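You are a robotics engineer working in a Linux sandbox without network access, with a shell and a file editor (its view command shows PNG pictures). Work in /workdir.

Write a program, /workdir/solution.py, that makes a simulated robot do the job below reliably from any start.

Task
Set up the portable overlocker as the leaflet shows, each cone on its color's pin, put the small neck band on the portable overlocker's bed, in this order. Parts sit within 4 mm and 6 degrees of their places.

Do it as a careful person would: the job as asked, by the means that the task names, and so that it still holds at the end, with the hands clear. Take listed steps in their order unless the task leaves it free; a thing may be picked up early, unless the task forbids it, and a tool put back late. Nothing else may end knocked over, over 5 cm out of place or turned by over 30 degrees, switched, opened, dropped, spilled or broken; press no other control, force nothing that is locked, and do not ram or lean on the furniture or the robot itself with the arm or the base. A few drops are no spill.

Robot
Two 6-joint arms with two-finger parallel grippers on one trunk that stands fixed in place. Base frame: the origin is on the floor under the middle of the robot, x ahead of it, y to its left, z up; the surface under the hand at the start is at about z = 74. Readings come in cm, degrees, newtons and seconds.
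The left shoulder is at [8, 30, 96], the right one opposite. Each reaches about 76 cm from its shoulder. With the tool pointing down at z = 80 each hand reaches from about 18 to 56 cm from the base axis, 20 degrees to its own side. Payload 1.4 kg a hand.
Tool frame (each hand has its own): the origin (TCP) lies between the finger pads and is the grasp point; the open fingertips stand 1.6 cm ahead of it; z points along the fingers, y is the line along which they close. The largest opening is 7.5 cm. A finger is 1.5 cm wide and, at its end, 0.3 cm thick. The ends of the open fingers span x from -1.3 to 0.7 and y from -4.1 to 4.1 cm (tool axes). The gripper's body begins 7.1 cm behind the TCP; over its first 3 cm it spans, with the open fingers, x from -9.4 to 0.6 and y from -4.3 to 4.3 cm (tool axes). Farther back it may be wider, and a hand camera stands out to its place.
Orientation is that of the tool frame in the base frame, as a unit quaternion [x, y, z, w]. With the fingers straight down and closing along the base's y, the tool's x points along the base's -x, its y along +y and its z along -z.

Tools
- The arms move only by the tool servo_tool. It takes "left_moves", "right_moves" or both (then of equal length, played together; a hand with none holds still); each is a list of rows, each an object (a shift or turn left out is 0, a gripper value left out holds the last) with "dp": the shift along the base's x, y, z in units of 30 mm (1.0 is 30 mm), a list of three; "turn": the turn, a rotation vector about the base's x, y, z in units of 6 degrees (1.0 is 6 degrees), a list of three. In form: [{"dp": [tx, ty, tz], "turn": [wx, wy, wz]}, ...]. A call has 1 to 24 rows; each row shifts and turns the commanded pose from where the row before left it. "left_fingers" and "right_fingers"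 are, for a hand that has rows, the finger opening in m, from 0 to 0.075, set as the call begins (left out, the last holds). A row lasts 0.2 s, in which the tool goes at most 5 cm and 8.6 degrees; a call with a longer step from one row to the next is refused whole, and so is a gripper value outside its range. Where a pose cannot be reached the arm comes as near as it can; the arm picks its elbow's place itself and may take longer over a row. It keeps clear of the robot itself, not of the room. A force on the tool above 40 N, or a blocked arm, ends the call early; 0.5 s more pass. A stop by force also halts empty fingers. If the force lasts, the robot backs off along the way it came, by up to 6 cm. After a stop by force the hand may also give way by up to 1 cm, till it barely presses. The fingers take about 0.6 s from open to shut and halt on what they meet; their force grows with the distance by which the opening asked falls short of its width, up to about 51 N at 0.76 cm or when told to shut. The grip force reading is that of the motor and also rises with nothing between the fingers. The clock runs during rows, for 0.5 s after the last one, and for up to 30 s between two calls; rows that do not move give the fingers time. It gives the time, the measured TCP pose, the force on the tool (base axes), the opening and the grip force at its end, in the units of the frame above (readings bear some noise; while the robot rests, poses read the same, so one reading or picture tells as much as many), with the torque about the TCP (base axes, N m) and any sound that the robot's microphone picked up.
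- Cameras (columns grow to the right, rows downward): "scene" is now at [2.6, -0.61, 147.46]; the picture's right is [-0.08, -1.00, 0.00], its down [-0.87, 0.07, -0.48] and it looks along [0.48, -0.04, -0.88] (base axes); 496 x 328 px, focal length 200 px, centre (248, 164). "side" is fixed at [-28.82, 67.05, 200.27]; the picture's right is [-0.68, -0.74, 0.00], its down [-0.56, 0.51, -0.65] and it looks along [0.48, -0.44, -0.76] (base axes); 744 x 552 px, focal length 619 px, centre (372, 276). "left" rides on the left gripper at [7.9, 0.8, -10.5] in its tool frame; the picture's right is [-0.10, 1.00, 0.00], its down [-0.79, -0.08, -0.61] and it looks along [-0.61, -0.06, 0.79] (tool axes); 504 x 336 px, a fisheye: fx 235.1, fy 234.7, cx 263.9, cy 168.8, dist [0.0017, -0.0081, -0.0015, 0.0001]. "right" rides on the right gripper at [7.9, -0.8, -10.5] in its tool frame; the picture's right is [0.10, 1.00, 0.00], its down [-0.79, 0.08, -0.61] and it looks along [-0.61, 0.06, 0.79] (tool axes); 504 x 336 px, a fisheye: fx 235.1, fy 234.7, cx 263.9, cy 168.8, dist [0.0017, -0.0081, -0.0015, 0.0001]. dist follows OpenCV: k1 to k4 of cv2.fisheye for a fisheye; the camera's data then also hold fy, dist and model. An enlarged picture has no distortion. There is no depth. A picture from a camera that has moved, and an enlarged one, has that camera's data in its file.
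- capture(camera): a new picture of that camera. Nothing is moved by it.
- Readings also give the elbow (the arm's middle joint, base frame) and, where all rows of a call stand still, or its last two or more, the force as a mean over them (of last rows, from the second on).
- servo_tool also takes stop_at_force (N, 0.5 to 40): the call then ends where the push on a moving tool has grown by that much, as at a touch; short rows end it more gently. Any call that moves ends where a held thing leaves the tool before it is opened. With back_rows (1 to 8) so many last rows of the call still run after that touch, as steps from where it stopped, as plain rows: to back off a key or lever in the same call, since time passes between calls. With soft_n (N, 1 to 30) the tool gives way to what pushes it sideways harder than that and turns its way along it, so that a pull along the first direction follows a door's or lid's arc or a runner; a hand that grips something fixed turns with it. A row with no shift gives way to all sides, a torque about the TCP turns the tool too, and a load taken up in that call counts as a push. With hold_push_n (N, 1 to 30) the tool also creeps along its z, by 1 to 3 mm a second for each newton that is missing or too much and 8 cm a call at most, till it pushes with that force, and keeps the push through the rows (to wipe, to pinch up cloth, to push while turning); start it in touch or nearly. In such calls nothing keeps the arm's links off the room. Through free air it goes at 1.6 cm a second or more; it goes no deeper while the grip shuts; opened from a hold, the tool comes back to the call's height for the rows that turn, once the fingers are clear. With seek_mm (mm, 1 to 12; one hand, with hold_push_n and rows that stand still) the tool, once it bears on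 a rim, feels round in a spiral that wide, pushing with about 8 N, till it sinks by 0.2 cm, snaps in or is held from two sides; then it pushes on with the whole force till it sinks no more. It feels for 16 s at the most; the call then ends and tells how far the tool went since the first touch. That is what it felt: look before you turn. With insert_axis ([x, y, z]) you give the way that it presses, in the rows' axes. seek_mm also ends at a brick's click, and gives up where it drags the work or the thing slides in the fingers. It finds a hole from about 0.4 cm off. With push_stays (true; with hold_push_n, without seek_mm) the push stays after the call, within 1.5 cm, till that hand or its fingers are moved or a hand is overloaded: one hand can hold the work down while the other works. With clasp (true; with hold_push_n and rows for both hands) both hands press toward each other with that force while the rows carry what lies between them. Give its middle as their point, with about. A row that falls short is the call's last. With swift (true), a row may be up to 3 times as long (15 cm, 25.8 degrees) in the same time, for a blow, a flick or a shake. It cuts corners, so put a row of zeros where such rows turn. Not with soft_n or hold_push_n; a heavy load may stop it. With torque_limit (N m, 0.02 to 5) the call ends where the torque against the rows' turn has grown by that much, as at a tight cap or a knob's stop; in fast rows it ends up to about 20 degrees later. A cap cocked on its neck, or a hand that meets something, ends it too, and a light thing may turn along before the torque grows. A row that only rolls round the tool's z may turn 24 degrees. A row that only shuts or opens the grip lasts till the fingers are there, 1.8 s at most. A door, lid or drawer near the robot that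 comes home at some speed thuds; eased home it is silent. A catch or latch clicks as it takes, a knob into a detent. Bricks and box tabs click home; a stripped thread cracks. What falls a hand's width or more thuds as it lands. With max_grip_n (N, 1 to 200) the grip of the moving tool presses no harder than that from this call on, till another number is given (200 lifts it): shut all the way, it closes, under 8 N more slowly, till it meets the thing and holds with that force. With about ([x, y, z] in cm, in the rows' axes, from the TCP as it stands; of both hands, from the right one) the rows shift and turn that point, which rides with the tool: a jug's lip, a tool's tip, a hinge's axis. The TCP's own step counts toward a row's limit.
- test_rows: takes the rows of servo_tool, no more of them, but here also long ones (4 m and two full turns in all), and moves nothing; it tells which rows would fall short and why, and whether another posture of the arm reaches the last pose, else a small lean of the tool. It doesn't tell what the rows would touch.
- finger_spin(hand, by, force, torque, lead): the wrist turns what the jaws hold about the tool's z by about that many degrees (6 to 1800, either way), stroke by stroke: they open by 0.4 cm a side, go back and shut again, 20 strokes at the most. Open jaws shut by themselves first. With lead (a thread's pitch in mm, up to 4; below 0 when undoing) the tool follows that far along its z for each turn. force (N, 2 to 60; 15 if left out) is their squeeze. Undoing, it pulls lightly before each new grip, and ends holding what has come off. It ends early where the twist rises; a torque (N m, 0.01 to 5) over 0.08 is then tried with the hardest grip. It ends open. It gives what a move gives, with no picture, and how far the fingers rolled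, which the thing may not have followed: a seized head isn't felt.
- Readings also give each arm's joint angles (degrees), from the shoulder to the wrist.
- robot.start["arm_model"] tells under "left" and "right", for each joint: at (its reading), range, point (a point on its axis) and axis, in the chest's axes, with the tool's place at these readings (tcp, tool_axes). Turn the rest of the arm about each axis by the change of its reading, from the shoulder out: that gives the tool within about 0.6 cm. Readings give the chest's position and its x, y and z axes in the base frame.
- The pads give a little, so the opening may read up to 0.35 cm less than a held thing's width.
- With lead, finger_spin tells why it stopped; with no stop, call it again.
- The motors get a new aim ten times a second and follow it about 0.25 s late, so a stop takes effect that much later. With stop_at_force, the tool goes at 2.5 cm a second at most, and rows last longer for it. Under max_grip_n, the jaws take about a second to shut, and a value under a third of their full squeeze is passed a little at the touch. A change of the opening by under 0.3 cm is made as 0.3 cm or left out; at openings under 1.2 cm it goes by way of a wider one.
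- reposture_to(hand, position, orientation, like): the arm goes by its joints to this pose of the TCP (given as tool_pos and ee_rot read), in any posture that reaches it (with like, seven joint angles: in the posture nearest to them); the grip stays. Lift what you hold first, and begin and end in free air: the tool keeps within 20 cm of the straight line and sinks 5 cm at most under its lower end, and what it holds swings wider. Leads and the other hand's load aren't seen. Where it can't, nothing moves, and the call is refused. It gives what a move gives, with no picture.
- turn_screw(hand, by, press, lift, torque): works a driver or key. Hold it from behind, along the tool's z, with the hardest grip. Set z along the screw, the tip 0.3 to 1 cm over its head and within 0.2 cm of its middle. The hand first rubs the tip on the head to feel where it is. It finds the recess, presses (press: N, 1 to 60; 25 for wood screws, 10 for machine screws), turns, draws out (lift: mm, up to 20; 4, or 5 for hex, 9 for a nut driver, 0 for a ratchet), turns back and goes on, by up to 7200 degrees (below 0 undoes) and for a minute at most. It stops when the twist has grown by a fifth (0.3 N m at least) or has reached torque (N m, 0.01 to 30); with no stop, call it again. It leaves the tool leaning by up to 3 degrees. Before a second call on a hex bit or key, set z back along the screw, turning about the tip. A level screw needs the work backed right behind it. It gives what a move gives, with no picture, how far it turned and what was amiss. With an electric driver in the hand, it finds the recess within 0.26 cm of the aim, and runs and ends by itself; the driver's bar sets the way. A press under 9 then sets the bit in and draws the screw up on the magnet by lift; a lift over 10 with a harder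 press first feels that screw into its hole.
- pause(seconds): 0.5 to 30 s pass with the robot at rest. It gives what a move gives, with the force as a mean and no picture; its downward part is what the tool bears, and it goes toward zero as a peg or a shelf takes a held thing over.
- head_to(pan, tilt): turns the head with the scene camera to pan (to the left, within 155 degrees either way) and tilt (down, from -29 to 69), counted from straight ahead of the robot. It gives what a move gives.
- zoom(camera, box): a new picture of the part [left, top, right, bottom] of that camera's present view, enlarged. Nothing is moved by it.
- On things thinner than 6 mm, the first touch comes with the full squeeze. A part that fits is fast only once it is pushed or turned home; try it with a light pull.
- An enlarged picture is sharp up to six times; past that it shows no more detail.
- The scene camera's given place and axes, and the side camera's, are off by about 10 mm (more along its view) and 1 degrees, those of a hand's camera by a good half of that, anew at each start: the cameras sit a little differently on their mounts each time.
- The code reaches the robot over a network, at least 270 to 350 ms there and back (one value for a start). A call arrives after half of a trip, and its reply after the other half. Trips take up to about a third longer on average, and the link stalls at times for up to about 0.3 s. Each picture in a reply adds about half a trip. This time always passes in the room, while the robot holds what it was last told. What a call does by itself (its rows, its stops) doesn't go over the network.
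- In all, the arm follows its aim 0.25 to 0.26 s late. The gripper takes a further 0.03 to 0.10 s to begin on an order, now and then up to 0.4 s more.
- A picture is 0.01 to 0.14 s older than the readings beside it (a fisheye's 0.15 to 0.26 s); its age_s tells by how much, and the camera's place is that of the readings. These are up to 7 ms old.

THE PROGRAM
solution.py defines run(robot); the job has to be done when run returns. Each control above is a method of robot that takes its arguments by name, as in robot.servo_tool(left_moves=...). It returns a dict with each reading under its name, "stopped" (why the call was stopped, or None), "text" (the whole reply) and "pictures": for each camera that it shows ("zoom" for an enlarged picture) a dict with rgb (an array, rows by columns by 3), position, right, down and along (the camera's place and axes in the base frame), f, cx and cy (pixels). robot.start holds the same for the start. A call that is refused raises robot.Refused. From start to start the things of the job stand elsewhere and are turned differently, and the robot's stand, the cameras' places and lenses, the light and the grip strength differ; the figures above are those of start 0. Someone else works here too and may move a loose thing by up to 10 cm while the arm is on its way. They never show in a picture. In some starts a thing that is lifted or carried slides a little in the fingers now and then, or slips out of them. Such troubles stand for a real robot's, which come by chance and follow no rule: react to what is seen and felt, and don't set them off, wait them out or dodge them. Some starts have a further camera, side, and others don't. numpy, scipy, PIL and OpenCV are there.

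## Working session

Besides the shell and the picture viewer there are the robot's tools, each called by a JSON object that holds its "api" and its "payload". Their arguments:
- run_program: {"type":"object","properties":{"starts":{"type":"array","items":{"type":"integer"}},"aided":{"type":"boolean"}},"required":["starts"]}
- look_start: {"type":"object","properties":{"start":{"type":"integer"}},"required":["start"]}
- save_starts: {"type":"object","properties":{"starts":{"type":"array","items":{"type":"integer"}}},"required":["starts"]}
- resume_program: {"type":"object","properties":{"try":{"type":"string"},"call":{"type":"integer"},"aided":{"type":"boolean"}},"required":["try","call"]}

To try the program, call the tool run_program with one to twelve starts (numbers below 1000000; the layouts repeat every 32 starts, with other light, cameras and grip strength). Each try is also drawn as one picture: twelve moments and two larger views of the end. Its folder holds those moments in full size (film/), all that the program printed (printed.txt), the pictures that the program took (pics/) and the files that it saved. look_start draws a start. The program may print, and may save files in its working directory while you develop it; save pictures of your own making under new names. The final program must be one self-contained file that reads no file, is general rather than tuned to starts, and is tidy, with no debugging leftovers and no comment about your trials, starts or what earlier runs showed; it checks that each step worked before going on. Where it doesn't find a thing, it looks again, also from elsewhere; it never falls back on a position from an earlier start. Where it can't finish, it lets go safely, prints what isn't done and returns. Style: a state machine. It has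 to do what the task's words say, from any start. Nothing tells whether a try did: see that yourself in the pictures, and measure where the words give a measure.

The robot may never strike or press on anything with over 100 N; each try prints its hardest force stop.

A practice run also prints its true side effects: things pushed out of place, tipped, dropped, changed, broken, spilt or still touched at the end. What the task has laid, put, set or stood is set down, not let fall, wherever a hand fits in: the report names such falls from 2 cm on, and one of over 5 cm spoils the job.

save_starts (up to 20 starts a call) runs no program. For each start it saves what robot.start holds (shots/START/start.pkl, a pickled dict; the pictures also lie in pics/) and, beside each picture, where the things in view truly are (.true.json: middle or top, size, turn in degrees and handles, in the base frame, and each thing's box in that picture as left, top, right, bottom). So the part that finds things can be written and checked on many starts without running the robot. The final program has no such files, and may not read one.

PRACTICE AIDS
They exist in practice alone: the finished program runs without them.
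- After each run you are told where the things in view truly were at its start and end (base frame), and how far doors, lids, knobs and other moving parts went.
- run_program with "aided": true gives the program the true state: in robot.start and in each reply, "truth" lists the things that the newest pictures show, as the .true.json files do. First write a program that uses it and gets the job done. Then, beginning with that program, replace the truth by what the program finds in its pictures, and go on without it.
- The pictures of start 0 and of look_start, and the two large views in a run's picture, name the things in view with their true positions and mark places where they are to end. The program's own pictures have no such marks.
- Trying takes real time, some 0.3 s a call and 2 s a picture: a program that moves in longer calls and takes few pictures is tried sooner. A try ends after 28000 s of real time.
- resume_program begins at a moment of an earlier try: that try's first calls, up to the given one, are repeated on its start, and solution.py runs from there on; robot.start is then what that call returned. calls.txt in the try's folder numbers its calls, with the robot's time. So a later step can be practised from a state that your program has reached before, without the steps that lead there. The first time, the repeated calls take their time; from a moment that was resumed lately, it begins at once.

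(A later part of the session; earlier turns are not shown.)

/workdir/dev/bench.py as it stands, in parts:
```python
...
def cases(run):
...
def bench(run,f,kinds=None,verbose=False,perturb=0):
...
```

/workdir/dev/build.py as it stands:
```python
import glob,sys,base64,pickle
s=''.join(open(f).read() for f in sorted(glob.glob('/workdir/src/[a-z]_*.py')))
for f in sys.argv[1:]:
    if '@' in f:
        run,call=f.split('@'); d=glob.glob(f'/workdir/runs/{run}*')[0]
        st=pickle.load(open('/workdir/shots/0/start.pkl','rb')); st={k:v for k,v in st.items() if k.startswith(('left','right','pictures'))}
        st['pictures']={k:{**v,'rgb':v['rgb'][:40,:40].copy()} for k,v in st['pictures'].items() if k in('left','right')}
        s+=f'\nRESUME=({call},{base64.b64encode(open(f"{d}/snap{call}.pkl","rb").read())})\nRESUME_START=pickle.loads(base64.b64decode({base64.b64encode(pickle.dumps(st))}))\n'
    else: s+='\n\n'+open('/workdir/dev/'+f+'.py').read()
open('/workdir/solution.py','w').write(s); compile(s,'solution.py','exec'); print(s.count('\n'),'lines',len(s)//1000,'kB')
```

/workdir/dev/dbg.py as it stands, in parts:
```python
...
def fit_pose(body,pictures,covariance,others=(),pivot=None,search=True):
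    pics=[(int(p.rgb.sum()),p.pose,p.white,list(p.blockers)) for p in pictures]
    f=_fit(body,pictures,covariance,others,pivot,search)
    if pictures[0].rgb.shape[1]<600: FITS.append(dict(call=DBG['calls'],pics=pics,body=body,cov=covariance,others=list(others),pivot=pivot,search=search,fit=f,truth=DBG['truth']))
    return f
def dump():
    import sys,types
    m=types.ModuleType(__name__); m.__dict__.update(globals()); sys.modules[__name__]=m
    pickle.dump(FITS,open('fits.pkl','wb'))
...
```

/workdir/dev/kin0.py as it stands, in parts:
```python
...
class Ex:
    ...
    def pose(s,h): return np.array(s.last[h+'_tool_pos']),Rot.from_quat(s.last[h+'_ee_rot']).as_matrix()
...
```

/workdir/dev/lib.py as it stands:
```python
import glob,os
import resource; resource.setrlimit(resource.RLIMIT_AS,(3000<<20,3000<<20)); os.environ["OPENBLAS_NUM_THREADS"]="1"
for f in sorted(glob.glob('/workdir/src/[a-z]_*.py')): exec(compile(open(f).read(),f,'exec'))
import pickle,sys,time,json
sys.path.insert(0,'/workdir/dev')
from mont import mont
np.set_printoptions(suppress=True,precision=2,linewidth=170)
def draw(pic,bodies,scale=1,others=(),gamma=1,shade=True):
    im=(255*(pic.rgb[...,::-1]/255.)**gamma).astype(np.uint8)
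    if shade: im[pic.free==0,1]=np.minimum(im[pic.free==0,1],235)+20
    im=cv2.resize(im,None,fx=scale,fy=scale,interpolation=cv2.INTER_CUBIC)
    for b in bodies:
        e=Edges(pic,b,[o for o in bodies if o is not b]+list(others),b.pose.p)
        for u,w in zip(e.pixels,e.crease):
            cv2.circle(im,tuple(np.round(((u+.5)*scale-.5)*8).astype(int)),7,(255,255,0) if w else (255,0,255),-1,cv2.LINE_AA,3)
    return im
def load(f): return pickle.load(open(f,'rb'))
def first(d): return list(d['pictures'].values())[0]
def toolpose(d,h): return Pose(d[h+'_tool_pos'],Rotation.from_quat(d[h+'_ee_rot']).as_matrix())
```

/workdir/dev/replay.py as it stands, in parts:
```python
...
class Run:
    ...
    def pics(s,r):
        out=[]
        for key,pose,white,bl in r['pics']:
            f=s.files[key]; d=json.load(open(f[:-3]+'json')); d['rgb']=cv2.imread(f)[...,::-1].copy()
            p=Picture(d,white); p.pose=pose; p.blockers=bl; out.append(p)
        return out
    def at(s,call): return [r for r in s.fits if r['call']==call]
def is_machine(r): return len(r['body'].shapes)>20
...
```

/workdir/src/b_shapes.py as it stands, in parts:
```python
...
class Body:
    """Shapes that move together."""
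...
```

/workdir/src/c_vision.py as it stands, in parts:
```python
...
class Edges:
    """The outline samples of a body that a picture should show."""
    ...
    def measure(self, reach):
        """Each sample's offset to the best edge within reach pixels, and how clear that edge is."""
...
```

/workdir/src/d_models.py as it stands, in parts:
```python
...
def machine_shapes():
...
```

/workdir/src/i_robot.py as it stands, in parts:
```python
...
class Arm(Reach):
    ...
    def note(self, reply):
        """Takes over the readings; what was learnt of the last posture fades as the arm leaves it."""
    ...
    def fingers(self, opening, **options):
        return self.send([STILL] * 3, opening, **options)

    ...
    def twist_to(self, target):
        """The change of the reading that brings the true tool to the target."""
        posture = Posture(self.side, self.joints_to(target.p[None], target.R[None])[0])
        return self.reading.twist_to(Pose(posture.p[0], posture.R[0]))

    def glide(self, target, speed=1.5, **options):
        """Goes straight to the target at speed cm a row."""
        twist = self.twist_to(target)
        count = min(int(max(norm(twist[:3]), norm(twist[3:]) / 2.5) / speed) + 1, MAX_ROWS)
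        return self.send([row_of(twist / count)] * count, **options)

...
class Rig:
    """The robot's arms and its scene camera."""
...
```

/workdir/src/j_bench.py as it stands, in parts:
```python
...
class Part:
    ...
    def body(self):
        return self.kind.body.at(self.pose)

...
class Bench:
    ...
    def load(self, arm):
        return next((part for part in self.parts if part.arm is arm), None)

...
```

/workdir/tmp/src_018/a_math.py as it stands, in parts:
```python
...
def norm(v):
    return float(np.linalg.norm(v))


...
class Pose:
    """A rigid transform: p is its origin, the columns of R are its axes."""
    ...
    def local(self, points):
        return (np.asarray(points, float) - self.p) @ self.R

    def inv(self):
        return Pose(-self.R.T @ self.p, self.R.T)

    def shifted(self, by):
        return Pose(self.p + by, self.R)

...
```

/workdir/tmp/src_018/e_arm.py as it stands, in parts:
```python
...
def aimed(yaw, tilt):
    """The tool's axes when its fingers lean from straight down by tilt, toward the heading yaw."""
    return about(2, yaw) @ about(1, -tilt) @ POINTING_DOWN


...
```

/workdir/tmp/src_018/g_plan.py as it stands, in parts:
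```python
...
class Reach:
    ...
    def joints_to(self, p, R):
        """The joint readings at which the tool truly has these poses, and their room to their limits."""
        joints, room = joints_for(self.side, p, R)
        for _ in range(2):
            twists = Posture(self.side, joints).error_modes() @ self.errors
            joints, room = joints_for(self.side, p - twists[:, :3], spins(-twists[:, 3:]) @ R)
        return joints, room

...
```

```bash
cd /workdir && dev/lg 025_start25 mount survey learn | grep -v -e 'refit trim' -e 'refit holder' -e 'refit bed' | cut -c1-125 | awk '/PLAN blue/{f=1} f' | head -60; grep -B8 'not where' runs/025_start4/log.txt | cut -c1-150
```

```text
[347|552|337] == PLAN blue cone 0.4 left w4.5 [48.4 19.74 74.31] 0.2(t39 h-16) 0.2(t40 h-20) final 
[350|563|340] refit blue cone q0.75 at [-0.23 10.32 0.73] t1.5 y5.0 d0.47/0.9 err [0.11 -0.03 -0.02] T 0 yaw 90.0
[353|568|342] refit blue cone q0.63 at [-0.3 10.34 0.79] t1.3 y5.0 d0.09/0.3 err [0.03 0.01 0.04] T 0 yaw 90.0
[356|574|344] grip 4.38 of 4.5
[358|576|346] refit blue cone q0.66 at [-0.45 10.3 3.31] t1.5 y5.0 d0.06/0.3 err [-0.01 0.05 -0.05] T 1 yaw 90.0
[360|580|349] refit blue cone q0.57 at [11.94 0.11 12.83] t0.4 y-0.1 d0.02/0.2 err [-0.12 0.01 0.08] T 0 yaw 85.0
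[363|583|351] refit blue cone q0.55 at [12.35 -0.08 11.93] t0.8 y-0.2 d0.04/0.2 err [-0.12 0.05 0.08] T 1 yaw 85.0
[364|585|352] lower F5 h 7.54 [-0.07 -0.03] [-4.7 2.6 -1.8]
[366|586|353] refit blue cone q0.56 at [12.37 -0.13 11.89] t0.8 y-0.3 d0.04/0.2 err [-0.1 0. 0.04] T 1 yaw 85.0
[367|589|354] lower F5 h 7.39 [-0.12 -0.09] [-4.2 1.1 -2.1]
[369|590|355] refit blue cone q0.54 at [12.2 -0.07 11.38] t0.5 y-0.2 d0.02/0.1 err [-0.15 0.04 0.13] T 1 yaw 85.0
[372|592|356] refit blue cone q0.52 at [12.34 -0.05 11.74] t0.2 y-0.0 d0.04/0.1 err [-0.16 0.04 0.09] T 0 yaw 85.0
[373|595|357] lower F5 h 7.00 [-0.24 0.11] [-1.6 0.4 -2.3]
[375|596|358] refit blue cone q0.55 at [12.39 -0.07 11.93] t0.2 y0.0 d0.10/0.1 err [-0.12 0.01 0.08] T 0 yaw 85.0
[378|599|360] refit blue cone q0.56 at [11.97 0.06 11.61] t0.2 y-0.1 d0.11/0.2 err [-0.12 0.04 0.06] T 0 yaw 85.0
[379|604|363] lower F5 h 0.02 [0.09 0.09] [0.2 0. 0. ]
[382|608|365] refit blue cone q0.74 at [12.13 0.02 3.95] t0.5 y-0.0 d0.15/0.6 err [-0.02 -0.01 0.1 ] T 0 yaw 85.0
[390|613|373] == PLAN green cone 0.3 left w4.5 [60.35 29.69 74.46] 0.2(t19 h-1) 0.2(t20 h-20) final 
[393|624|377] refit green cone q0.77 at [11.67 20.32 0.72] t0.5 y-0.0 d0.34/0.4 err [0.02 0.02 -0.03] T 0 yaw 63.0
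[396|629|379] refit green cone q0.75 at [11.69 20.32 0.8 ] t0.3 y-0.0 d0.08/0.1 err [0.02 0.02 0.05] T 0 yaw 63.0
[399|635|382] grip 4.5 of 4.5
[401|637|384] refit green cone q0.54 at [11.4 20.37 3.34] t1.2 y-0.0 d0.08/0.2 err [0.02 0.06 -0.01] T 1 yaw 63.0
[403|643|387] refit green cone q0.41 at [5.6 -0.24 13.43] t0.6 y-20.5 d0.04/0.2 err [0.06 -0.01 -0.02] T 1 yaw 43.0
[407|647|390] refit green cone q0.30 at [4.91 0.19 11.27] t0.7 y-20.3 d0.05/0.0 err [0.06 0.05 0.01] T 0 yaw 43.0
[409|649|392] refit green cone q0.34 at [5.23 -0.06 11.81] t0.3 y-20.3 d0.03/0.0 err [0.01 0.05 -0.04] T 1 yaw 43.0
[410|651|392] lower F5 h 7.55 [0.09 -0.12] [-2.2 1.8 -2.6]
[412|652|394] refit green cone q0.33 at [5.52 -0.18 12.06] t0.8 y-20.4 d0.07/0.2 err [0.05 0.06 0. ] T 1 yaw 43.0
[414|654|395] refit green cone q0.33 at [5.09 -0. 11.59] t0.1 y-20.3 d0.05/0.0 err [-0.01 0. -0.06] T 0 yaw 43.0
[415|656|396] lower F5 h 7.62 [-0.03 -0.01] [-7.3 2.9 -3.5]
[416|658|397] lower F8 h 7.22 [-0.14 0.05] [-7.2 2.7 -3.2]
[418|659|398] refit green cone q0.35 at [5.2 -0.06 11.54] t0.2 y-20.4 d0.04/0.0 err [-0.01 0.06 -0.01] T 0 yaw 43.0
[419|661|399] lower F5 h 7.44 [-0.25 0.02] [-2.3 1.2 -2.7]
[421|662|400] refit green cone q0.34 at [5.07 0.01 11.45] t0.1 y-20.3 d0.04/0.1 err [-0.02 0.01 0. ] T 0 yaw 43.0
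[422|664|401] lower F5 h 7.48 [0.01 -0.06] [-4.5 2.7 -2.6]
[424|665|402] refit green cone q0.36 at [5.06 0.02 11.9 ] t0.8 y-20.3 d0.15/0.8 err [0.03 0.01 0.05] T 0 yaw 43.0
[425|667|403] lower F5 h 7.42 [-0.5 0.01] [2.9 -0.6 -1.7]
[427|668|404] refit green cone q0.32 at [5.18 -0.02 12.09] t0.1 y-20.3 d0.12/0.8 err [-0.02 0.09 -0.06] T 0 yaw 43.0
[430|671|406] refit green cone q0.32 at [5.17 -0.02 11.58] t0.0 y-20.2 d0.03/0.1 err [-0.03 -0.02 0.03] T 0 yaw 43.0
[431|673|407] lower F5 h 7.51 [-0.08 0.11] [7.9 -3. 1.7]
[433|674|409] refit green cone q0.32 at [5.43 -0.14 12. ] t0.5 y-20.4 d0.05/0.1 err [-0.01 -0.02 -0.05] T 1 yaw 43.0
[437|678|411] refit green cone q0.32 at [5.59 -0.2 11.71] t0.2 y-20.1 d0.03/0.1 err [0.01 -0.01 -0.04] T 0 yaw 43.0
[438|680|412] lower F5 h 7.53 [-0.06 -0.01] [-5.5 3.1 -2.2]
[440|682|413] refit green cone q0.35 at [5.53 -0.18 11.86] t0.6 y-20.3 d0.06/0.5 err [-0.01 0. 0.01] T 0 yaw 43.0
[443|684|416] refit green cone q0.34 at [4.94 0.06 11.61] t0.4 y-20.2 d0.05/0.3 err [0. -0.03 -0.04] T 1 yaw 43.0
[444|686|416] lower F5 h 7.71 [0.15 -0.11] [-6.1 2.7 -2.7]
[445|688|417] lower F8 h 7.15 [-0. -0.1] [0.8 -0.9 -2.2]
[446|689|418] !! SETBACK the green cone does not go in
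[446|689|418] == RECOVER green cone
[454|693|425] == PLAN green cone 0.2 left w4.5 [38.71 30.13 124.27] None 0.2(t20 h-20) final 
[456|703|429] refit green cone q0.42 at [5.21 0.12 13.34] t1.3 y-20.5 d0.05/0.6 err [0.01 -0.01 -0.01] T 1 yaw 43.0
[458|705|431] refit green cone q0.36 at [5.4 -0.01 11.7 ] t0.5 y-20.5 d0.05/0.4 err [-0.04 0.01 -0.05] T 0 yaw 43.0
[459|707|432] lower F5 h 7.42 [0.13 -0.03] [-0.3 1. -3.1]
[461|708|433] refit green cone q0.38 at [5.49 -0.08 12. ] t0.8 y-20.5 d0.05/0.1 err [0.02 0.05 -0.05] T 0 yaw 43.0
[463|710|434] refit green cone q0.36 at [5.19 0.05 11.77] t0.2 y-20.6 d0.05/0.1 err [0.01 0.04 0.02] T 1 yaw 43.0
[464|712|435] lower F5 h 7.45 [-0.13 0.17] [-5.4 2.3 -3.1]
[466|713|436] refit green cone q0.36 at [5.14 0.07 11.87] t0.4 y-20.6 d0.05/0.1 err [-0.03 0.05 0.02] T 1 yaw 43.0
[469|716|438] refit green cone q0.34 at [5.45 -0.07 11.76] t0.3 y-20.5 d0.18/0.3 err [-0.08 0.03 -0.09] T 0 yaw 43.0
[470|718|439] lower F5 h 7.98 [0.28 -0.1 ] [-6.4 3.1 -2.9]
[471|719|440] lower F8 h 7.77 [0.2 -0.04] [-5.8 2.9 -2.4]
[472|724|442] lower F12 h -0.05 [-0.14 0.02] [5. -2.5 8.3]
[274|460|267] == CHECK blue cone
[275|460|268] refit blue cone q0.72 at [12.19 -0.09  3.91] t0.2 y-1.0 d0.06/0.8 err [0.   0.01 0.06] true tilt 0 yaw 84.0
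[283|466|273] survey M [36.86 -2.56 74.  ] -1.2 lost [] heaps 3
[283|466|273] == PLAN green cone 0.3 left w4.5 [46.32 16.66 74.34] 0.2(t20 h-16) 0.2(t20 h-41) final  
[283|466|273] == APPROACH green cone
[286|477|277] refit green cone q0.51 at [ 8.95 19.27  0.7 ] t0.1 y-5.0 d0.40/0.3 err [ 0.16 -0.04 -0.05] true tilt 0 yaw 90.0
[286|477|277] == GRASP green cone
[288|480|278] refit green cone q0.26 at [ 8.9  19.34  0.77] t0.2 y-5.0 d0.11/0.1 err [0.11 0.03 0.02] true tilt 0 yaw 90.0
[288|480|278] !! SETBACK the green cone is not where it was
[288|480|278] == RECOVER green cone
[297|486|284] survey M [36.86 -2.56 74.  ] -1.2 lost [] heaps 3
[297|486|285] == PLAN green cone 0.3 left w4.5 [46.34 16.67 74.34] 0.2(t30 h-15) 0.2(t30 h-41) final  
[297|486|285] == APPROACH green cone
[300|498|287] refit green cone q0.49 at [ 8.85 19.36  0.73] t0.9 y5.0 d0.46/0.7 err [ 0.13  0.01 -0.02] true tilt 0 yaw 90.0
[300|498|287] == GRASP green cone
[302|501|289] refit green cone q0.24 at [ 8.85 19.36  0.73] t0.9 y5.0 d0.00/0.0 err [ 0.13  0.01 -0.02] true tilt 0 yaw 90.0
[302|501|289] !! SETBACK the green cone is not where it was
```

```bash
cd /workdir && cat > dev/x11.py <<'E'
import pickle
def run(robot):
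    rig=Rig(robot); arm=rig.arms[0]; L=[]
    def go(t,tag,speed=1.5,**o):
        j0=arm.joints.copy(); want=arm.joints_to(t.p[None],t.R[None])[0][0]
        r=arm.glide(t,speed,**o)
        L.append(dict(tag=tag,j0=j0,want=want,j1=arm.joints.copy(),p=arm.reading.p.copy(),t=t.p.copy(),f=arm.force.copy(),st=r['stopped'],clock=r['clock']))
    g=np.random.default_rng(0)
    arm.fingers(1.0)
    for base in (Pose((52,14,112),aimed(-20,20)),Pose((30,50,100),aimed(60,20))):
        go(base.shifted(6*Z),'far',3)
        for k in range(4):
            t=base.shifted(g.normal(0,0.5,3))
            for i in range(5): go(t,f's{i}')
        for i in range(3):
            r=robot.pause(seconds=2); arm.note(r); L.append(dict(tag='pause',j0=arm.joints,want=arm.joints,j1=arm.joints,p=arm.reading.p.copy(),t=t.p,f=arm.force.copy(),st=None,clock=0))
        for k in range(2):
            go(base.shifted(2*Z+g.normal(0,0.3,3)),'up')
            for i in range(10): go(Pose(np.r_[base.p[:2],arm.reading.p[2]-0.25],base.R),f'd{i}')
    t=Pose((22,60,82),aimed(60,20)); go(t.shifted(15*Z),'far',3); go(t,'far',2)
    for i in range(40):
        go(Pose(np.r_[t.p[:2],arm.reading.p[2]-(0.25 if arm.reading.p[2]<78 else 1)],t.R),f'c{i}')
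        if arm.force[2]>20: break
    go(t,'up')
    pickle.dump(L,open('x.pkl','wb'))
E
python dev/build.py x11
```

```text
2349 lines 115 kB
```

{"api": "run_program", "payload": {"starts": [25,22], "aided": true}}

```text
start 25: the program ran to its end; ended at 167 s after 130 calls; force stops 0; side effects: none; picture: runs/026_start25/film.png
truly, at the start (base frame, cm): cone holder middle [32.5, 27.8, 76.5], turned 90.0 degrees; thread cone middle [69.5, 19.0, 76.3], turned 89.0 degrees; cone holder middle [32.5, 19.2, 76.5], turned 90.0 degrees; thread cone middle [47.5, 28.0, 80.4], turned 90.0 degrees; cone holder middle [42.7, 36.8, 75.7], turned -168.0 degrees; thread cone middle [59.4, 29.0, 80.4], turned 63.0 degrees; cone holder middle [39.5, 19.2, 76.5], turned 90.0 degrees; thread cone middle [47.5, 19.0, 80.4], turned 90.0 degrees; thread tree middle [55.2, -45.0, 89.0], turned -4.0 degrees; bed extension middle [56.2, -30.0, 78.4], turned -94.0 degrees; trim catcher middle [55.6, -38.2, 76.8], turned -4.0 degrees; small neck band middle [36.5, -34.3, 74.2], its own corners [[33.0, -42.2, 74.1], [39.6, -42.3, 74.1], [39.9, -42.2, 74.2], [33.3, -42.2, 74.3]], 55% lying open; portable overlocker's bed top [36.7, -8.3, 83.5], turned 0.0 degrees; cone board middle [45.0, 23.5, 75.1], turned -90.0 degrees; grey cardigan middle [59.5, 45.9, 76.8], its own corners (two of the hem, then the upper outer ends) [[60.3, 53.3, 74.3], [66.5, 38.0, 74.3], [59.4, 40.4, 74.5], [53.8, 46.1, 74.2]], the middle of its top edge [65.3, 48.6, 74.2], 16% lying open; orange shorts middle [57.5, -59.5, 78.2], its own corners (two of the hem, then the upper outer ends) [[52.7, -56.7, 74.1], [56.1, -65.1, 74.1], [61.3, -61.9, 74.4], [61.2, -57.0, 74.1]],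 the middle of its top edge [64.9, -57.5, 74.2], 19% lying open
truly, at the end (base frame, cm): cone holder middle [32.5, 27.8, 76.5], turned 90.0 degrees; thread cone middle [69.5, 19.0, 76.3], turned 89.0 degrees; cone holder middle [32.5, 19.2, 76.5], turned 90.0 degrees; thread cone middle [47.5, 28.0, 80.4], turned 90.0 degrees; cone holder middle [42.7, 36.8, 75.7], turned -168.0 degrees; thread cone middle [59.4, 29.0, 80.4], turned 63.0 degrees; cone holder middle [39.5, 19.2, 76.5], turned 90.0 degrees; thread cone middle [47.5, 19.0, 80.4], turned 90.0 degrees; thread tree middle [55.2, -45.0, 89.0], turned -4.0 degrees; bed extension middle [56.2, -30.0, 78.4], turned -94.0 degrees; trim catcher middle [55.6, -38.2, 76.8], turned -4.0 degrees; small neck band middle [36.5, -34.3, 74.2], its own corners [[33.0, -42.2, 74.1], [39.6, -42.3, 74.1], [39.9, -42.2, 74.2], [33.3, -42.2, 74.3]], 55% lying open; portable overlocker's bed top [36.7, -8.3, 83.5], turned 0.0 degrees; orange shorts middle [57.5, -59.5, 78.2], its own corners (two of the hem, then the upper outer ends) [[52.7, -56.7, 74.1], [56.1, -65.1, 74.1], [61.3, -61.9, 74.4], [61.2, -57.0, 74.1]], the middle of its top edge [64.9, -57.5, 74.2], 19% lying open; fittings board middle [55.7, -37.2, 76.0], turned -94.0 degrees; grey cardigan middle [59.5, 45.9, 76.8], its own corners (two of the hem, then the upper outer ends) [[60.3, 53.3, 74.3], [66.5, 38.0, 74.3], [59.4, 40.4, 74.5], [53.8, 46.1, 74.2]], the middle of its top edge [65.3, 48.6, 74.2], 16% lying open

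start 22: the program ran to its end; ended at 128 s after 99 calls; force stops 0; side effects: none; picture: runs/026_start22/film.png
truly, at the start (base frame, cm): cone holder middle [22.5, 57.8, 76.5], turned 90.0 degrees; thread cone middle [46.5, 49.0, 80.4], turned 90.0 degrees; cone holder middle [22.5, 49.2, 76.5], turned 90.0 degrees; thread cone middle [37.9, 60.7, 80.4], turned -158.0 degrees; cone holder middle [25.3, 66.8, 75.7], turned 100.0 degrees; thread cone middle [49.2, 57.5, 80.4], turned -125.0 degrees; cone holder middle [29.5, 49.2, 76.5], turned 90.0 degrees; thread cone middle [37.5, 49.0, 80.4], turned 90.0 degrees; thread tree middle [45.4, -16.9, 89.0], turned -1.0 degrees; bed extension middle [45.8, -1.9, 78.4], turned -91.0 degrees; trim catcher middle [45.6, -10.1, 76.8], turned -1.0 degrees; small neck band middle [26.5, -4.3, 74.2], its own corners [[23.0, -12.2, 74.1], [29.6, -12.3, 74.1], [29.9, -12.2, 74.2], [23.3, -12.2, 74.3]], 55% lying open; portable overlocker's bed top [26.7, 21.7, 83.5], turned 0.0 degrees; orange shorts middle [47.5, -29.5, 78.2], its own corners (two of the hem, then the upper outer ends) [[42.7, -26.7, 74.1], [46.1, -35.1, 74.1], [51.3, -31.9, 74.4], [51.2, -27.0, 74.1]], the middle of its top edge [54.9, -27.5, 74.2], 19% lying open; cone board middle [35.0, 53.5, 75.1], turned -90.0 degrees; fittings board middle [45.6, -9.1, 76.0], turned -91.0 degrees
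truly, at the end (base frame, cm): cone holder middle [22.5, 57.8, 76.5], turned 90.0 degrees; thread cone middle [46.5, 49.0, 80.4], turned 90.0 degrees; cone holder middle [22.5, 49.2, 76.5], turned 90.0 degrees; thread cone middle [37.9, 60.7, 80.4], turned -158.0 degrees; cone holder middle [25.3, 66.8, 75.7], turned 100.0 degrees; thread cone middle [49.2, 57.5, 80.4], turned -125.0 degrees; cone holder middle [29.5, 49.2, 76.5], turned 90.0 degrees; thread cone middle [37.5, 49.0, 80.4], turned 90.0 degrees; thread tree middle [45.4, -16.9, 89.0], turned -1.0 degrees; bed extension middle [45.8, -1.9, 78.4], turned -91.0 degrees; trim catcher middle [45.6, -10.1, 76.8], turned -1.0 degrees; small neck band middle [26.5, -4.3, 74.2], its own corners [[23.0, -12.2, 74.1], [29.6, -12.3, 74.1], [29.9, -12.2, 74.2], [23.3, -12.2, 74.3]], 55% lying open; portable overlocker's bed top [26.7, 21.7, 83.5], turned 0.0 degrees; orange shorts middle [47.5, -29.5, 78.2], its own corners (two of the hem, then the upper outer ends) [[42.7, -26.7, 74.1], [46.1, -35.1, 74.1], [51.3, -31.9, 74.4], [51.2, -27.0, 74.1]], the middle of its top edge [54.9, -27.5, 74.2], 19% lying open; cone board middle [35.0, 53.5, 75.1], turned -90.0 degrees; fittings board middle [45.6, -9.1, 76.0], turned -91.0 degrees
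```

```bash
cd /workdir && cat > /tmp/v2.py <<'E'
import pickle,numpy as np,sys
np.set_printoptions(suppress=True,precision=2,linewidth=170,floatmode='fixed',sign=' ')
L=pickle.load(open('runs/026_start25/x.pkl','rb'))
for r in L[1:11]+L[21:36]+L[-16:]:
    print(r['tag'].ljust(5),'cmd',r['want']-r['j0'],'got',r['j1']-r['j0'],'e',r['p']-r['t'],np.round(r['f']).astype(int))
E
python /tmp/v2.py
```

```text
s0    cmd [ -2.20  17.43 -31.92  12.39  -0.47   0.52] got [-0.75  2.33 -3.64  0.27 -0.25  0.14] e [-6.84  3.40 -5.26] [-6  2 -4]
s1    cmd [ -1.46  15.10 -28.28  12.12  -0.22   0.38] got [-0.31  1.31 -1.99  0.33 -0.11 -0.04] e [-6.42  3.06 -5.30] [-5  2 -4]
s2    cmd [ -1.15  13.79 -26.29  11.79  -0.10   0.42] got [-0.20  0.83 -0.91  0.07  0.10  0.13] e [-6.18  2.81 -5.48] [ 6 -1  3]
s3    cmd [ -0.95  12.96 -25.39  11.72  -0.21   0.29] got [-0.31  0.51 -0.74 -0.12 -0.12 -0.04] e [-5.97  2.53 -5.50] [ 7 -2  3]
s4    cmd [ -0.64  12.46 -24.65  11.84  -0.09   0.33] got [-0.29  0.62 -1.48 -0.05 -0.18  0.12] e [-5.62  2.25 -5.27] [-2  1 -2]
s0    cmd [ -0.59  11.98 -23.17  11.76   0.00  -0.01] got [-0.18  0.33 -0.48  0.15 -0.04 -0.06] e [-5.57  2.30 -5.16] [-6  3 -4]
s1    cmd [ -0.40  11.65 -22.69  11.60   0.05   0.05] got [-0.03 -0.11  0.66 -0.46  0.16  0.19] e [-5.54  2.23 -5.34] [ 2 -1  2]
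s2    cmd [ -0.37  11.76 -23.35  12.07  -0.11  -0.14] got [ 0.00  0.00  0.00  0.00  0.00  0.00] e [-5.54  2.23 -5.34] [ 2  0  1]
s3    cmd [ -0.37  11.76 -23.35  12.07  -0.11  -0.14] got [-0.06  0.21 -0.53  0.21 -0.04 -0.05] e [-5.50  2.18 -5.27] [-5  2 -3]
s4    cmd [ -0.32  11.55 -22.82  11.86  -0.08  -0.09] got [-0.10  0.34 -0.41 -0.26 -0.07  0.03] e [-5.28  2.05 -5.31] [-5  3 -4]
pause cmd [ 0.00  0.00  0.00  0.00  0.00  0.00] got [ 0.00  0.00  0.00  0.00  0.00  0.00] e [-4.67  1.95 -5.18] [ 4 -1  2]
pause cmd [ 0.00  0.00  0.00  0.00  0.00  0.00] got [ 0.00  0.00  0.00  0.00  0.00  0.00] e [-4.68  1.95 -5.17] [ 4 -2  3]
pause cmd [ 0.00  0.00  0.00  0.00  0.00  0.00] got [ 0.00  0.00  0.00  0.00  0.00  0.00] e [-4.68  1.95 -5.17] [ 4 -1  2]
up    cmd [ -0.13   9.13 -21.46  12.92  -0.20  -0.34] got [-0.00 -0.43  0.50 -0.33  0.08  0.00] e [-4.65  1.70 -6.67] [ 2  0  0]
d0    cmd [  0.23  15.15 -21.96   7.67  -0.16  -0.01] got [ 0.05  7.25 -6.58 -0.50 -0.23 -0.16] e [-2.80  0.83 -2.12] [ 4 -2  3]
d1    cmd [  0.18   9.86 -15.37   6.21   0.07   0.15] got [ 0.04 -0.05  0.28 -0.12  0.03  0.04] e [-2.80  0.86  0.17] [ 2 -1  2]
d2    cmd [  0.14   9.98 -15.66   6.26   0.04   0.11] got [ 0.11  3.90 -3.73 -0.40 -0.04 -0.12] e [-1.44  0.48 -1.06] [-5  2 -3]
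d3    cmd [  0.03   7.22 -11.93   5.53   0.08   0.23] got [-0.00 -0.46  0.90 -0.55 -0.04 -0.11] e [-1.44  0.48  0.25] [-4  2 -2]
d4    cmd [  0.03   7.69 -12.83   6.08   0.12   0.34] got [ 0.08  2.20 -1.55  0.27  0.19  0.14] e [-1.01  0.35 -0.81] [ 2 -1  1]
d5    cmd [ -0.04   6.43 -11.27   4.87  -0.07   0.20] got [ 0.00 -0.16  0.39 -0.23  0.00  0.00] e [-1.01  0.35  0.22] [ 0  0  1]
d6    cmd [ -0.04   6.62 -11.67   5.07  -0.07   0.20] got [-0.01  2.12 -2.44  0.46 -0.06  0.23] e [-0.52  0.21 -0.38] [-4  1 -2]
d7    cmd [-0.03  5.07 -9.23  4.04 -0.01 -0.03] got [ 0.03  2.95 -4.81  0.78  0.08  0.05] e [ 0.30 -0.07 -0.04] [-4  0 -1]
d8    cmd [-0.06 -0.30  1.08  0.19 -0.09 -0.08] got [-0.18 -1.86  4.21 -0.79 -0.15 -0.10] e [-0.35  0.03 -0.07] [-3  1 -2]
d9    cmd [ 0.12 -0.85  2.40 -2.15  0.06  0.02] got [ 0.11  2.30 -4.05  0.57 -0.04  0.04] e [ 0.39 -0.11  0.15] [-4  1 -1]
up    cmd [-0.27 -8.48 -4.58 13.63  0.01 -0.28] got [-0.14 -8.52  8.70  0.86  0.04  0.06] e [ -2.21   0.90 -10.30] [ 5 -2  2]
c19   cmd [ 0.13  0.49  0.11 -0.78  0.06  0.17] got [ 0.06  0.49 -0.20 -0.29  0.02  0.06] e [ 0.05  0.01  0.06] [-2 -2  2]
c20   cmd [ 0.07  0.38  0.33 -0.89  0.04  0.11] got [ 0.17  0.33  0.06 -0.49  0.12  0.15] e [-0.01  0.07  0.08] [ 0  0  1]
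c21   cmd [-0.11  0.39  0.28 -0.76 -0.08 -0.04] got [ 0.06  0.32  0.27 -0.73 -0.18  0.04] e [-0.11  0.08  0.04] [ 0 -1  3]
c22   cmd [-0.17  0.50  0.02 -0.48  0.10 -0.08] got [-0.21  0.64 -0.06 -0.43 -0.28 -0.10] e [-0.08  0.03 -0.06] [-1  0  3]
c23   cmd [ 0.04  0.48  0.10 -0.69  0.37  0.02] got [ 0.13  0.48  0.24 -0.97  0.07  0.12] e [-0.13  0.08 -0.02] [ 0  2  1]
c24   cmd [-0.10  0.55 -0.13 -0.28  0.30 -0.10] got [-0.14  0.31  0.04 -0.39 -0.28  0.01] e [-0.13  0.08  0.09] [-4  0  4]
c25   cmd [ 0.04  0.57 -0.17 -0.22  0.58 -0.11] got [ 0.15  0.44  0.10 -0.65  0.13  0.23] e [-0.19  0.12  0.02] [-4  0  8]
c26   cmd [-0.11  0.60 -0.27 -0.04  0.45 -0.34] got [ 0.04  0.69 -0.51  0.35 -0.04  0.01] e [-0.24  0.11 -0.01] [-6 -2  8]
c27   cmd [-0.16  0.45  0.22 -0.91  0.50 -0.35] got [ 0.06  0.29 -0.06 -0.17  0.09 -0.12] e [-0.24  0.11  0.12] [-8  1 10]
c28   cmd [-0.22  0.43  0.28 -1.01  0.41 -0.24] got [-0.25  0.24  0.66 -1.60 -0.72 -0.08] e [-0.27  0.17  0.04] [-10   2  13]
c29   cmd [ 0.04  0.62 -0.40  0.17  1.13 -0.16] got [ 0.17  0.51 -0.40  0.28  0.24  0.19] e [-0.32  0.18  0.06] [-8  2 12]
c30   cmd [-0.14  0.51 -0.01 -0.49  0.89 -0.34] got [-0.18  0.93 -0.14 -0.80 -0.28  0.03] e [-0.28  0.21 -0.17] [-12   3   8]
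c31   cmd [ 0.04  0.47  0.08 -0.52  1.18 -0.37] got [ 0.11  0.51  0.02 -0.60  0.30 -0.21] e [-0.24  0.20  0.00] [-13   5  10]
c32   cmd [-0.07  0.49  0.03 -0.41  0.88 -0.17] got [ 0.10  0.30  0.00 -0.30  0.28 -0.00] e [-0.23  0.18  0.10] [-14   4  18]
c33   cmd [-0.17  0.50 -0.00 -0.41  0.60 -0.17] got [-0.03  0.70 -0.35  0.25  0.06  0.08] e [-0.27  0.05 -0.06] [-20   2  21]
up    cmd [ -0.15 -21.76  -4.22  25.47   0.54  -0.25] got [ -1.66 -20.46  -3.78  23.41   7.67  -3.17] e [ 2.86 -1.40 -0.61] [ 0  1 -3]
```

```bash
cd /workdir && cat > /tmp/v2.py <<'E'
import pickle,numpy as np,sys
np.set_printoptions(suppress=True,precision=2,linewidth=170,floatmode='fixed',sign=' ')
L=pickle.load(open('runs/026_start25/x.pkl','rb'))
for r in L[47:57]+L[67:82]:
    print(r['tag'].ljust(5),'cmd',r['want']-r['j0'],'got',r['j1']-r['j0'],'e',r['p']-r['t'],np.round(r['f']).astype(int))
L=pickle.load(open('runs/026_start22/x.pkl','rb'))
for r in L[47:57]+L[70:82]+L[-5:]:
    print(r['tag'].ljust(5),'e',r['p']-r['t'],np.round(r['f']).astype(int))
E
python /tmp/v2.py
```

```text
s0    cmd [  0.26  -1.28  15.70 -13.54   0.06   0.11] got [  0.01  -1.27  15.77 -13.30   0.01  -0.21] e [ 0.00 -0.19 -0.06] [ 1  1  2]
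s1    cmd [ 0.25 -0.01 -0.07 -0.24  0.04  0.32] got [ 0.15  0.09 -0.15  0.03 -0.09  0.01] e [-0.03 -0.07 -0.03] [-1 -2 -2]
s2    cmd [ 0.10 -0.10  0.09 -0.27  0.13  0.31] got [ 0.05  0.26 -0.52  0.16  0.02 -0.05] e [ 0.08  0.04  0.09] [-2 -2 -2]
s3    cmd [ 0.05 -0.36  0.61 -0.44  0.11  0.36] got [-0.15 -0.57  0.92 -0.61 -0.09  0.08] e [ 0.00 -0.09 -0.04] [ 2  1  1]
s4    cmd [ 0.20  0.21 -0.31  0.17  0.21  0.28] got [ 0.13  0.08 -0.27  0.06  0.09  0.28] e [ 0.02  0.01  0.05] [-2 -2 -1]
s0    cmd [-1.76 -0.12 -0.36  0.90 -0.47 -1.75] got [-1.52 -0.11 -0.09  0.49 -0.20 -0.98] e [-0.03  0.11 -0.12] [ 1  2 -1]
s1    cmd [-0.24 -0.01 -0.27  0.40 -0.27 -0.77] got [-0.07 -0.12 -0.16  0.22  0.07 -0.34] e [-0.00  0.03  0.01] [-1  0 -3]
s2    cmd [-0.17  0.11 -0.10  0.19 -0.33 -0.44] got [-0.28  0.30 -0.63  0.72 -0.46 -0.85] e [ 0.04 -0.04  0.13] [-2 -1 -2]
s3    cmd [ 0.11 -0.19  0.53 -0.53  0.12  0.41] got [ 0.22 -0.20  0.49 -0.20  0.03  0.05] e [-0.13 -0.02  0.00] [ 2  1  2]
s4    cmd [-0.12  0.01  0.04 -0.33  0.10  0.36] got [-0.17 -0.29  0.58 -0.51  0.02  0.11] e [-0.10 -0.11 -0.11] [-1  0 -1]
pause cmd [ 0.00  0.00  0.00  0.00  0.00  0.00] got [ 0.00  0.00  0.00  0.00  0.00  0.00] e [-0.11 -0.09 -0.02] [ 2  1  2]
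pause cmd [ 0.00  0.00  0.00  0.00  0.00  0.00] got [ 0.00  0.00  0.00  0.00  0.00  0.00] e [-0.11 -0.09 -0.03] [ 3  2  0]
pause cmd [ 0.00  0.00  0.00  0.00  0.00  0.00] got [ 0.00  0.00  0.00  0.00  0.00  0.00] e [-0.12 -0.09 -0.03] [ 2  1  1]
up    cmd [ 0.14  1.14 -5.40  4.11  0.20  0.07] got [ 0.18  0.89 -5.28  3.70  0.15  0.04] e [ 0.06  0.09  0.10] [-2 -2 -2]
d0    cmd [-0.31  0.81 -0.33  0.10 -0.04 -0.23] got [-0.18  0.86 -0.34  0.08 -0.02 -0.05] e [-0.04  0.07 -0.02] [-2 -2 -2]
d1    cmd [-0.14 -0.13  0.71 -0.60 -0.02 -0.18] got [-0.26  0.10  0.15  0.02  0.02 -0.12] e [ 0.02 -0.08  0.12] [ 0  0  0]
d2    cmd [ 0.12 -0.27  0.89 -0.91 -0.04 -0.06] got [ 0.19 -0.11  0.81 -0.59  0.03  0.08] e [-0.09 -0.04 -0.06] [ 1  1  2]
d3    cmd [-0.07 -0.24  0.87 -1.03 -0.07 -0.14] got [-0.05 -0.40  1.32 -1.40 -0.06 -0.07] e [-0.03 -0.01 -0.12] [ 2  2  3]
d4    cmd [-0.01  0.08  0.48 -0.48 -0.00 -0.07] got [-0.07  0.10  0.29 -0.38 -0.02 -0.07] e [ 0.04  0.00  0.08] [ 1  0  3]
d5    cmd [ 0.06 -0.05  0.61 -0.49  0.02 -0.00] got [-0.07 -0.07  0.60 -0.41 -0.01  0.08] e [ 0.01 -0.06  0.01] [ 2  2  2]
d6    cmd [ 0.13 -0.03  0.61 -0.62  0.03 -0.08] got [ 0.08 -0.23  0.92 -0.91 -0.00 -0.32] e [ 0.01 -0.03 -0.04] [ 2  2  2]
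d7    cmd [ 0.04  0.15  0.39 -0.38  0.04  0.24] got [ 0.17  0.13  0.15 -0.19  0.04  0.16] e [-0.03  0.06  0.12] [-1  0  1]
d8    cmd [-0.13  0.00  0.56 -0.48 -0.00  0.08] got [-0.18  0.05  0.62 -0.55 -0.07 -0.08] e [ 0.02 -0.01 -0.05] [ 0  0  2]
d9    cmd [ 0.05 -0.08  0.66 -0.62  0.06  0.15] got [ 0.15 -0.10  0.73 -0.64  0.04  0.04] e [-0.05  0.03 -0.03] [ 1  1  2]
up    cmd [-0.20  0.95 -6.78  5.80 -0.00  0.02] got [-0.31  0.52 -6.13  5.03  0.06  0.18] e [ 0.08 -0.02 -0.06] [-3 -2 -3]
s0    e [-0.19  0.07  0.15] [-1 -2 -1]
s1    e [-0.08 -0.07 -0.05] [ 3  2  2]
s2    e [-0.06  0.02  0.03] [-2 -2 -2]
s3    e [ 0.05 -0.01 -0.02] [ 2  2  2]
s4    e [ 0.05 -0.01 -0.02] [ 2  1  1]
s0    e [ 0.10  0.09  0.04] [ 0  0  0]
s1    e [ 0.06 -0.12  0.01] [ 1  0  1]
s2    e [-0.04 -0.07 -0.03] [ 2  3  2]
s3    e [-0.06 -0.06  0.02] [ 2  2  2]
s4    e [-0.06  0.00 -0.01] [-1 -1 -1]
up    e [-0.09 -0.26 -0.04] [-3 -1 -3]
d0    e [-0.10  0.04  0.01] [-2 -2 -2]
d1    e [ 0.01  0.06  0.06] [ 1  1  1]
d2    e [ 0.03  0.01 -0.07] [ 1  0  2]
d3    e [ 0.02 -0.03  0.03] [ 3  2  2]
d4    e [ 0.04 -0.01  0.03] [ 3  1  2]
d5    e [-0.04  0.01 -0.02] [ 3  2  2]
d6    e [ 0.09 -0.04  0.03] [ 0  2  2]
d7    e [-0.05 -0.02 -0.06] [ 3  2  2]
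d8    e [ 0.01  0.11  0.08] [-3 -2 -2]
d9    e [-0.07 -0.08 -0.09] [ 3  2  2]
up    e [ 0.15  0.10  0.03] [-1 -2 -1]
far   e [ 0.20  0.11  0.22] [ 0  2  1]
c0    e [-0.03 -0.06 -0.04] [ 0  1  2]
c1    e [-0.12  0.02  0.06] [-1 -2  5]
c2    e [ 0.01 -0.11  0.60] [-5 -5 28]
up    e [ 0.04  0.14 -0.83] [ 0  0 -2]
```

```bash
cd /workdir && cat > /tmp/v1.py <<'E'
exec(open('/workdir/dev/replay.py').read())
R=Run('025_start16')
def show2(p,body,others,reach=3,scale=2):
    e=Edges(p,body,others,body.pose.p); off,cl=e.measure(reach)
    im=cv2.resize((255*(p.rgb[...,::-1]/255.)**.7).astype(np.uint8),None,fx=scale,fy=scale,interpolation=cv2.INTER_CUBIC)
    T=lambda u:tuple(np.round((u+.5)*scale-.5).astype(int))
    for u,n,o,c,w in zip(e.pixels,e.normals,off,cl,e.weights):
        col=(0,255,0) if c>.3 else (0,200,255) if c>.1 else (0,0,255)
        cv2.circle(im,T(u),1,(255,0,255),-1); cv2.circle(im,T(u+o*n),2 if w>.45 else 1,col,-1)
    return im
ims=[]
for c in (167,171):
    r=[x for x in R.at(c) if is_machine(x)][0]
    P=R.pics(r); f=r['fit']; print(f.quality,f.agreed,r['body'].pose.twist_to(f.pose),np.sqrt(np.diag(r['cov'])))
    ims.append(show2(P[0],r['body'].at(f.pose),r['others'],3,3)[:,700:])
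cv2.imwrite('/tmp/a.png',np.hstack(ims))
E
python /tmp/v1.py
```

```text
0.3421523098341039 64.52992563471199 [-0.23 -0.34 -0.03 -0.11  0.17  0.02] [0.16 0.13 0.14 0.24 0.27 0.2 ]
0.23909526299214345 34.04716545008123 [-0.02 -0.12  0.11 -0.01  0.03  0.04] [0.16 0.14 0.14 0.24 0.27 0.2 ]
```

View /tmp/a.png

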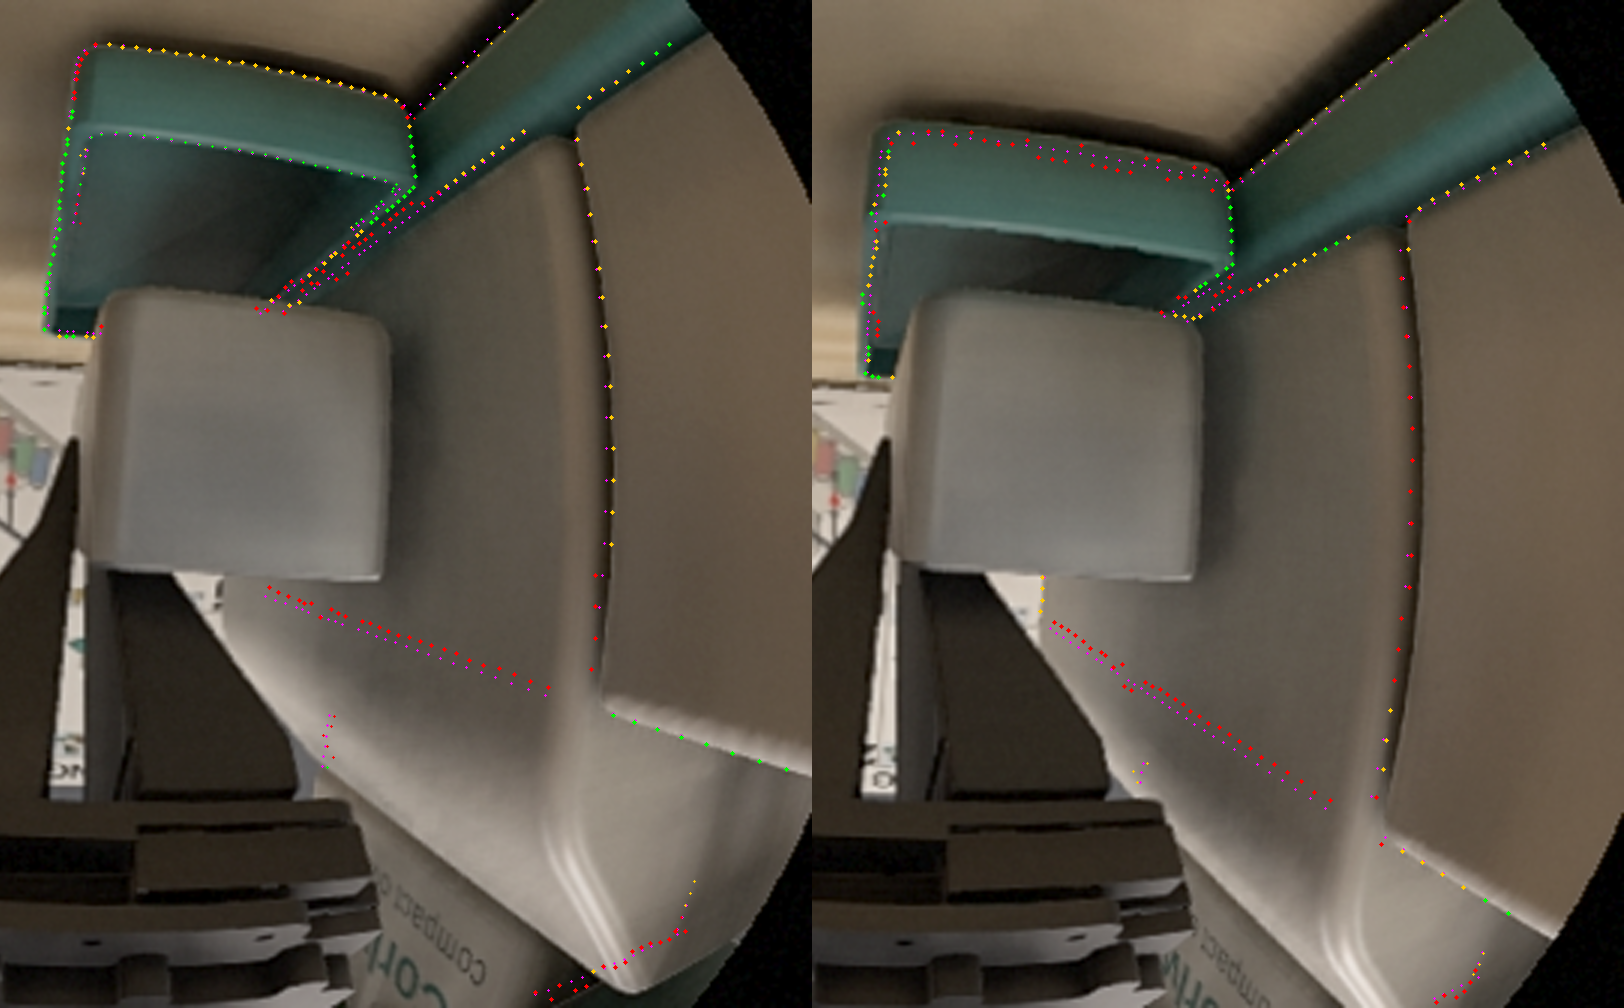

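```bash
cd /workdir && ls runs/*/fits.pkl && cat > dev/mbench.py <<'E'
exec(open('/workdir/dev/bench.py').read())
def mcases(run):
    for R,r,k,true,mid in cases(run):
        ms=[m for m in R.at(r['call']) if is_machine(m)]
        if ms and len(r['pics'])==1 and r is [x for x in R.at(r['call']) if not is_machine(x)][-1] and norm(ms[0]['body'].pose.local(true)-[0,-12,5])<26:
            yield R,ms[0],k,r['pics'][0][1].local(r['fit'].pose(mid)),true,r['fit'].pose(mid)-true
def mbench(runs,accept=lambda f:f.quality>=.35 and f.agreed>=40,kinds=None,verbose=False,every=1):
    res={}; shapes=machine_shapes()
    for run in runs:
      for n,(R,m,k,incam,true,was) in enumerate(mcases(run)):
        if kinds and k not in kinds or n%every: continue
        p=R.pics(m)[0]; b=Body(shapes,m['body'].pose)
        f=fit_pose(b,[p],m['cov'],m['others'],m['pivot'],m['search'])
        e0=p.pose(incam)-true; e1=(b.pose@f.pose.inv()@p.pose)(incam)-true; e=e1 if accept(f) else e0
        res.setdefault(k,[]).append((*e,*e0,f.quality,f.agreed,accept(f)))
        if verbose: print(run,m['call'],k,e0,e1,f'q{f.quality:.2f} n{f.agreed:.0f}')
    for k,v in res.items():
        v=np.array(v,float); print(k.ljust(10),len(v),'mean',v[:,:3].mean(0),'rms',np.sqrt((v[:,:3]**2).mean(0)),'prior',np.sqrt((v[:,3:6]**2).mean(0)),f'q {v[:,6].mean():.2f} min {v[:,6].min():.2f} n {v[:,7].mean():.0f} acc {v[:,8].mean():.2f}')
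RUNS=['021','025_start4','025_start16','025_start22','025_start25']
E
cat > /tmp/b.py <<'E'
exec(open('/workdir/dev/mbench.py').read())
t=time.time(); mbench(RUNS,every=2); print(time.time()-t)
E
python /tmp/b.py
```

```text
runs/018_start0/fits.pkl
runs/019_start0/fits.pkl
runs/020_start0/fits.pkl
runs/021_start0/fits.pkl
runs/024_start0/fits.pkl
runs/025_start16/fits.pkl
runs/025_start22/fits.pkl
runs/025_start25/fits.pkl
runs/025_start4/fits.pkl
extension  22 mean [-0.04  0.06 -0.11] rms [0.09 0.23 0.18] prior [0.14 0.25 0.16] q 0.70 min 0.47 n 103 acc 0.91
catcher    46 mean [-0.02 -0.1   0.17] rms [0.11 0.17 0.18] prior [0.11 0.18 0.19] q 0.32 min 0.06 n 45 acc 0.39
holder     39 mean [-0.04  0.03  0.  ] rms [0.07 0.05 0.06] prior [0.09 0.1  0.08] q 0.85 min 0.64 n 293 acc 1.00
cone       42 mean [-0.02  0.02  0.01] rms [0.06 0.05 0.05] prior [0.05 0.08 0.08] q 0.85 min 0.72 n 241 acc 1.00
tree       2 mean [ 0.02 -0.08 -0.17] rms [0.06 0.12 0.3 ] prior [0.06 0.12 0.3 ] q 0.84 min 0.70 n 9 acc 0.00
10.631621599197388
```

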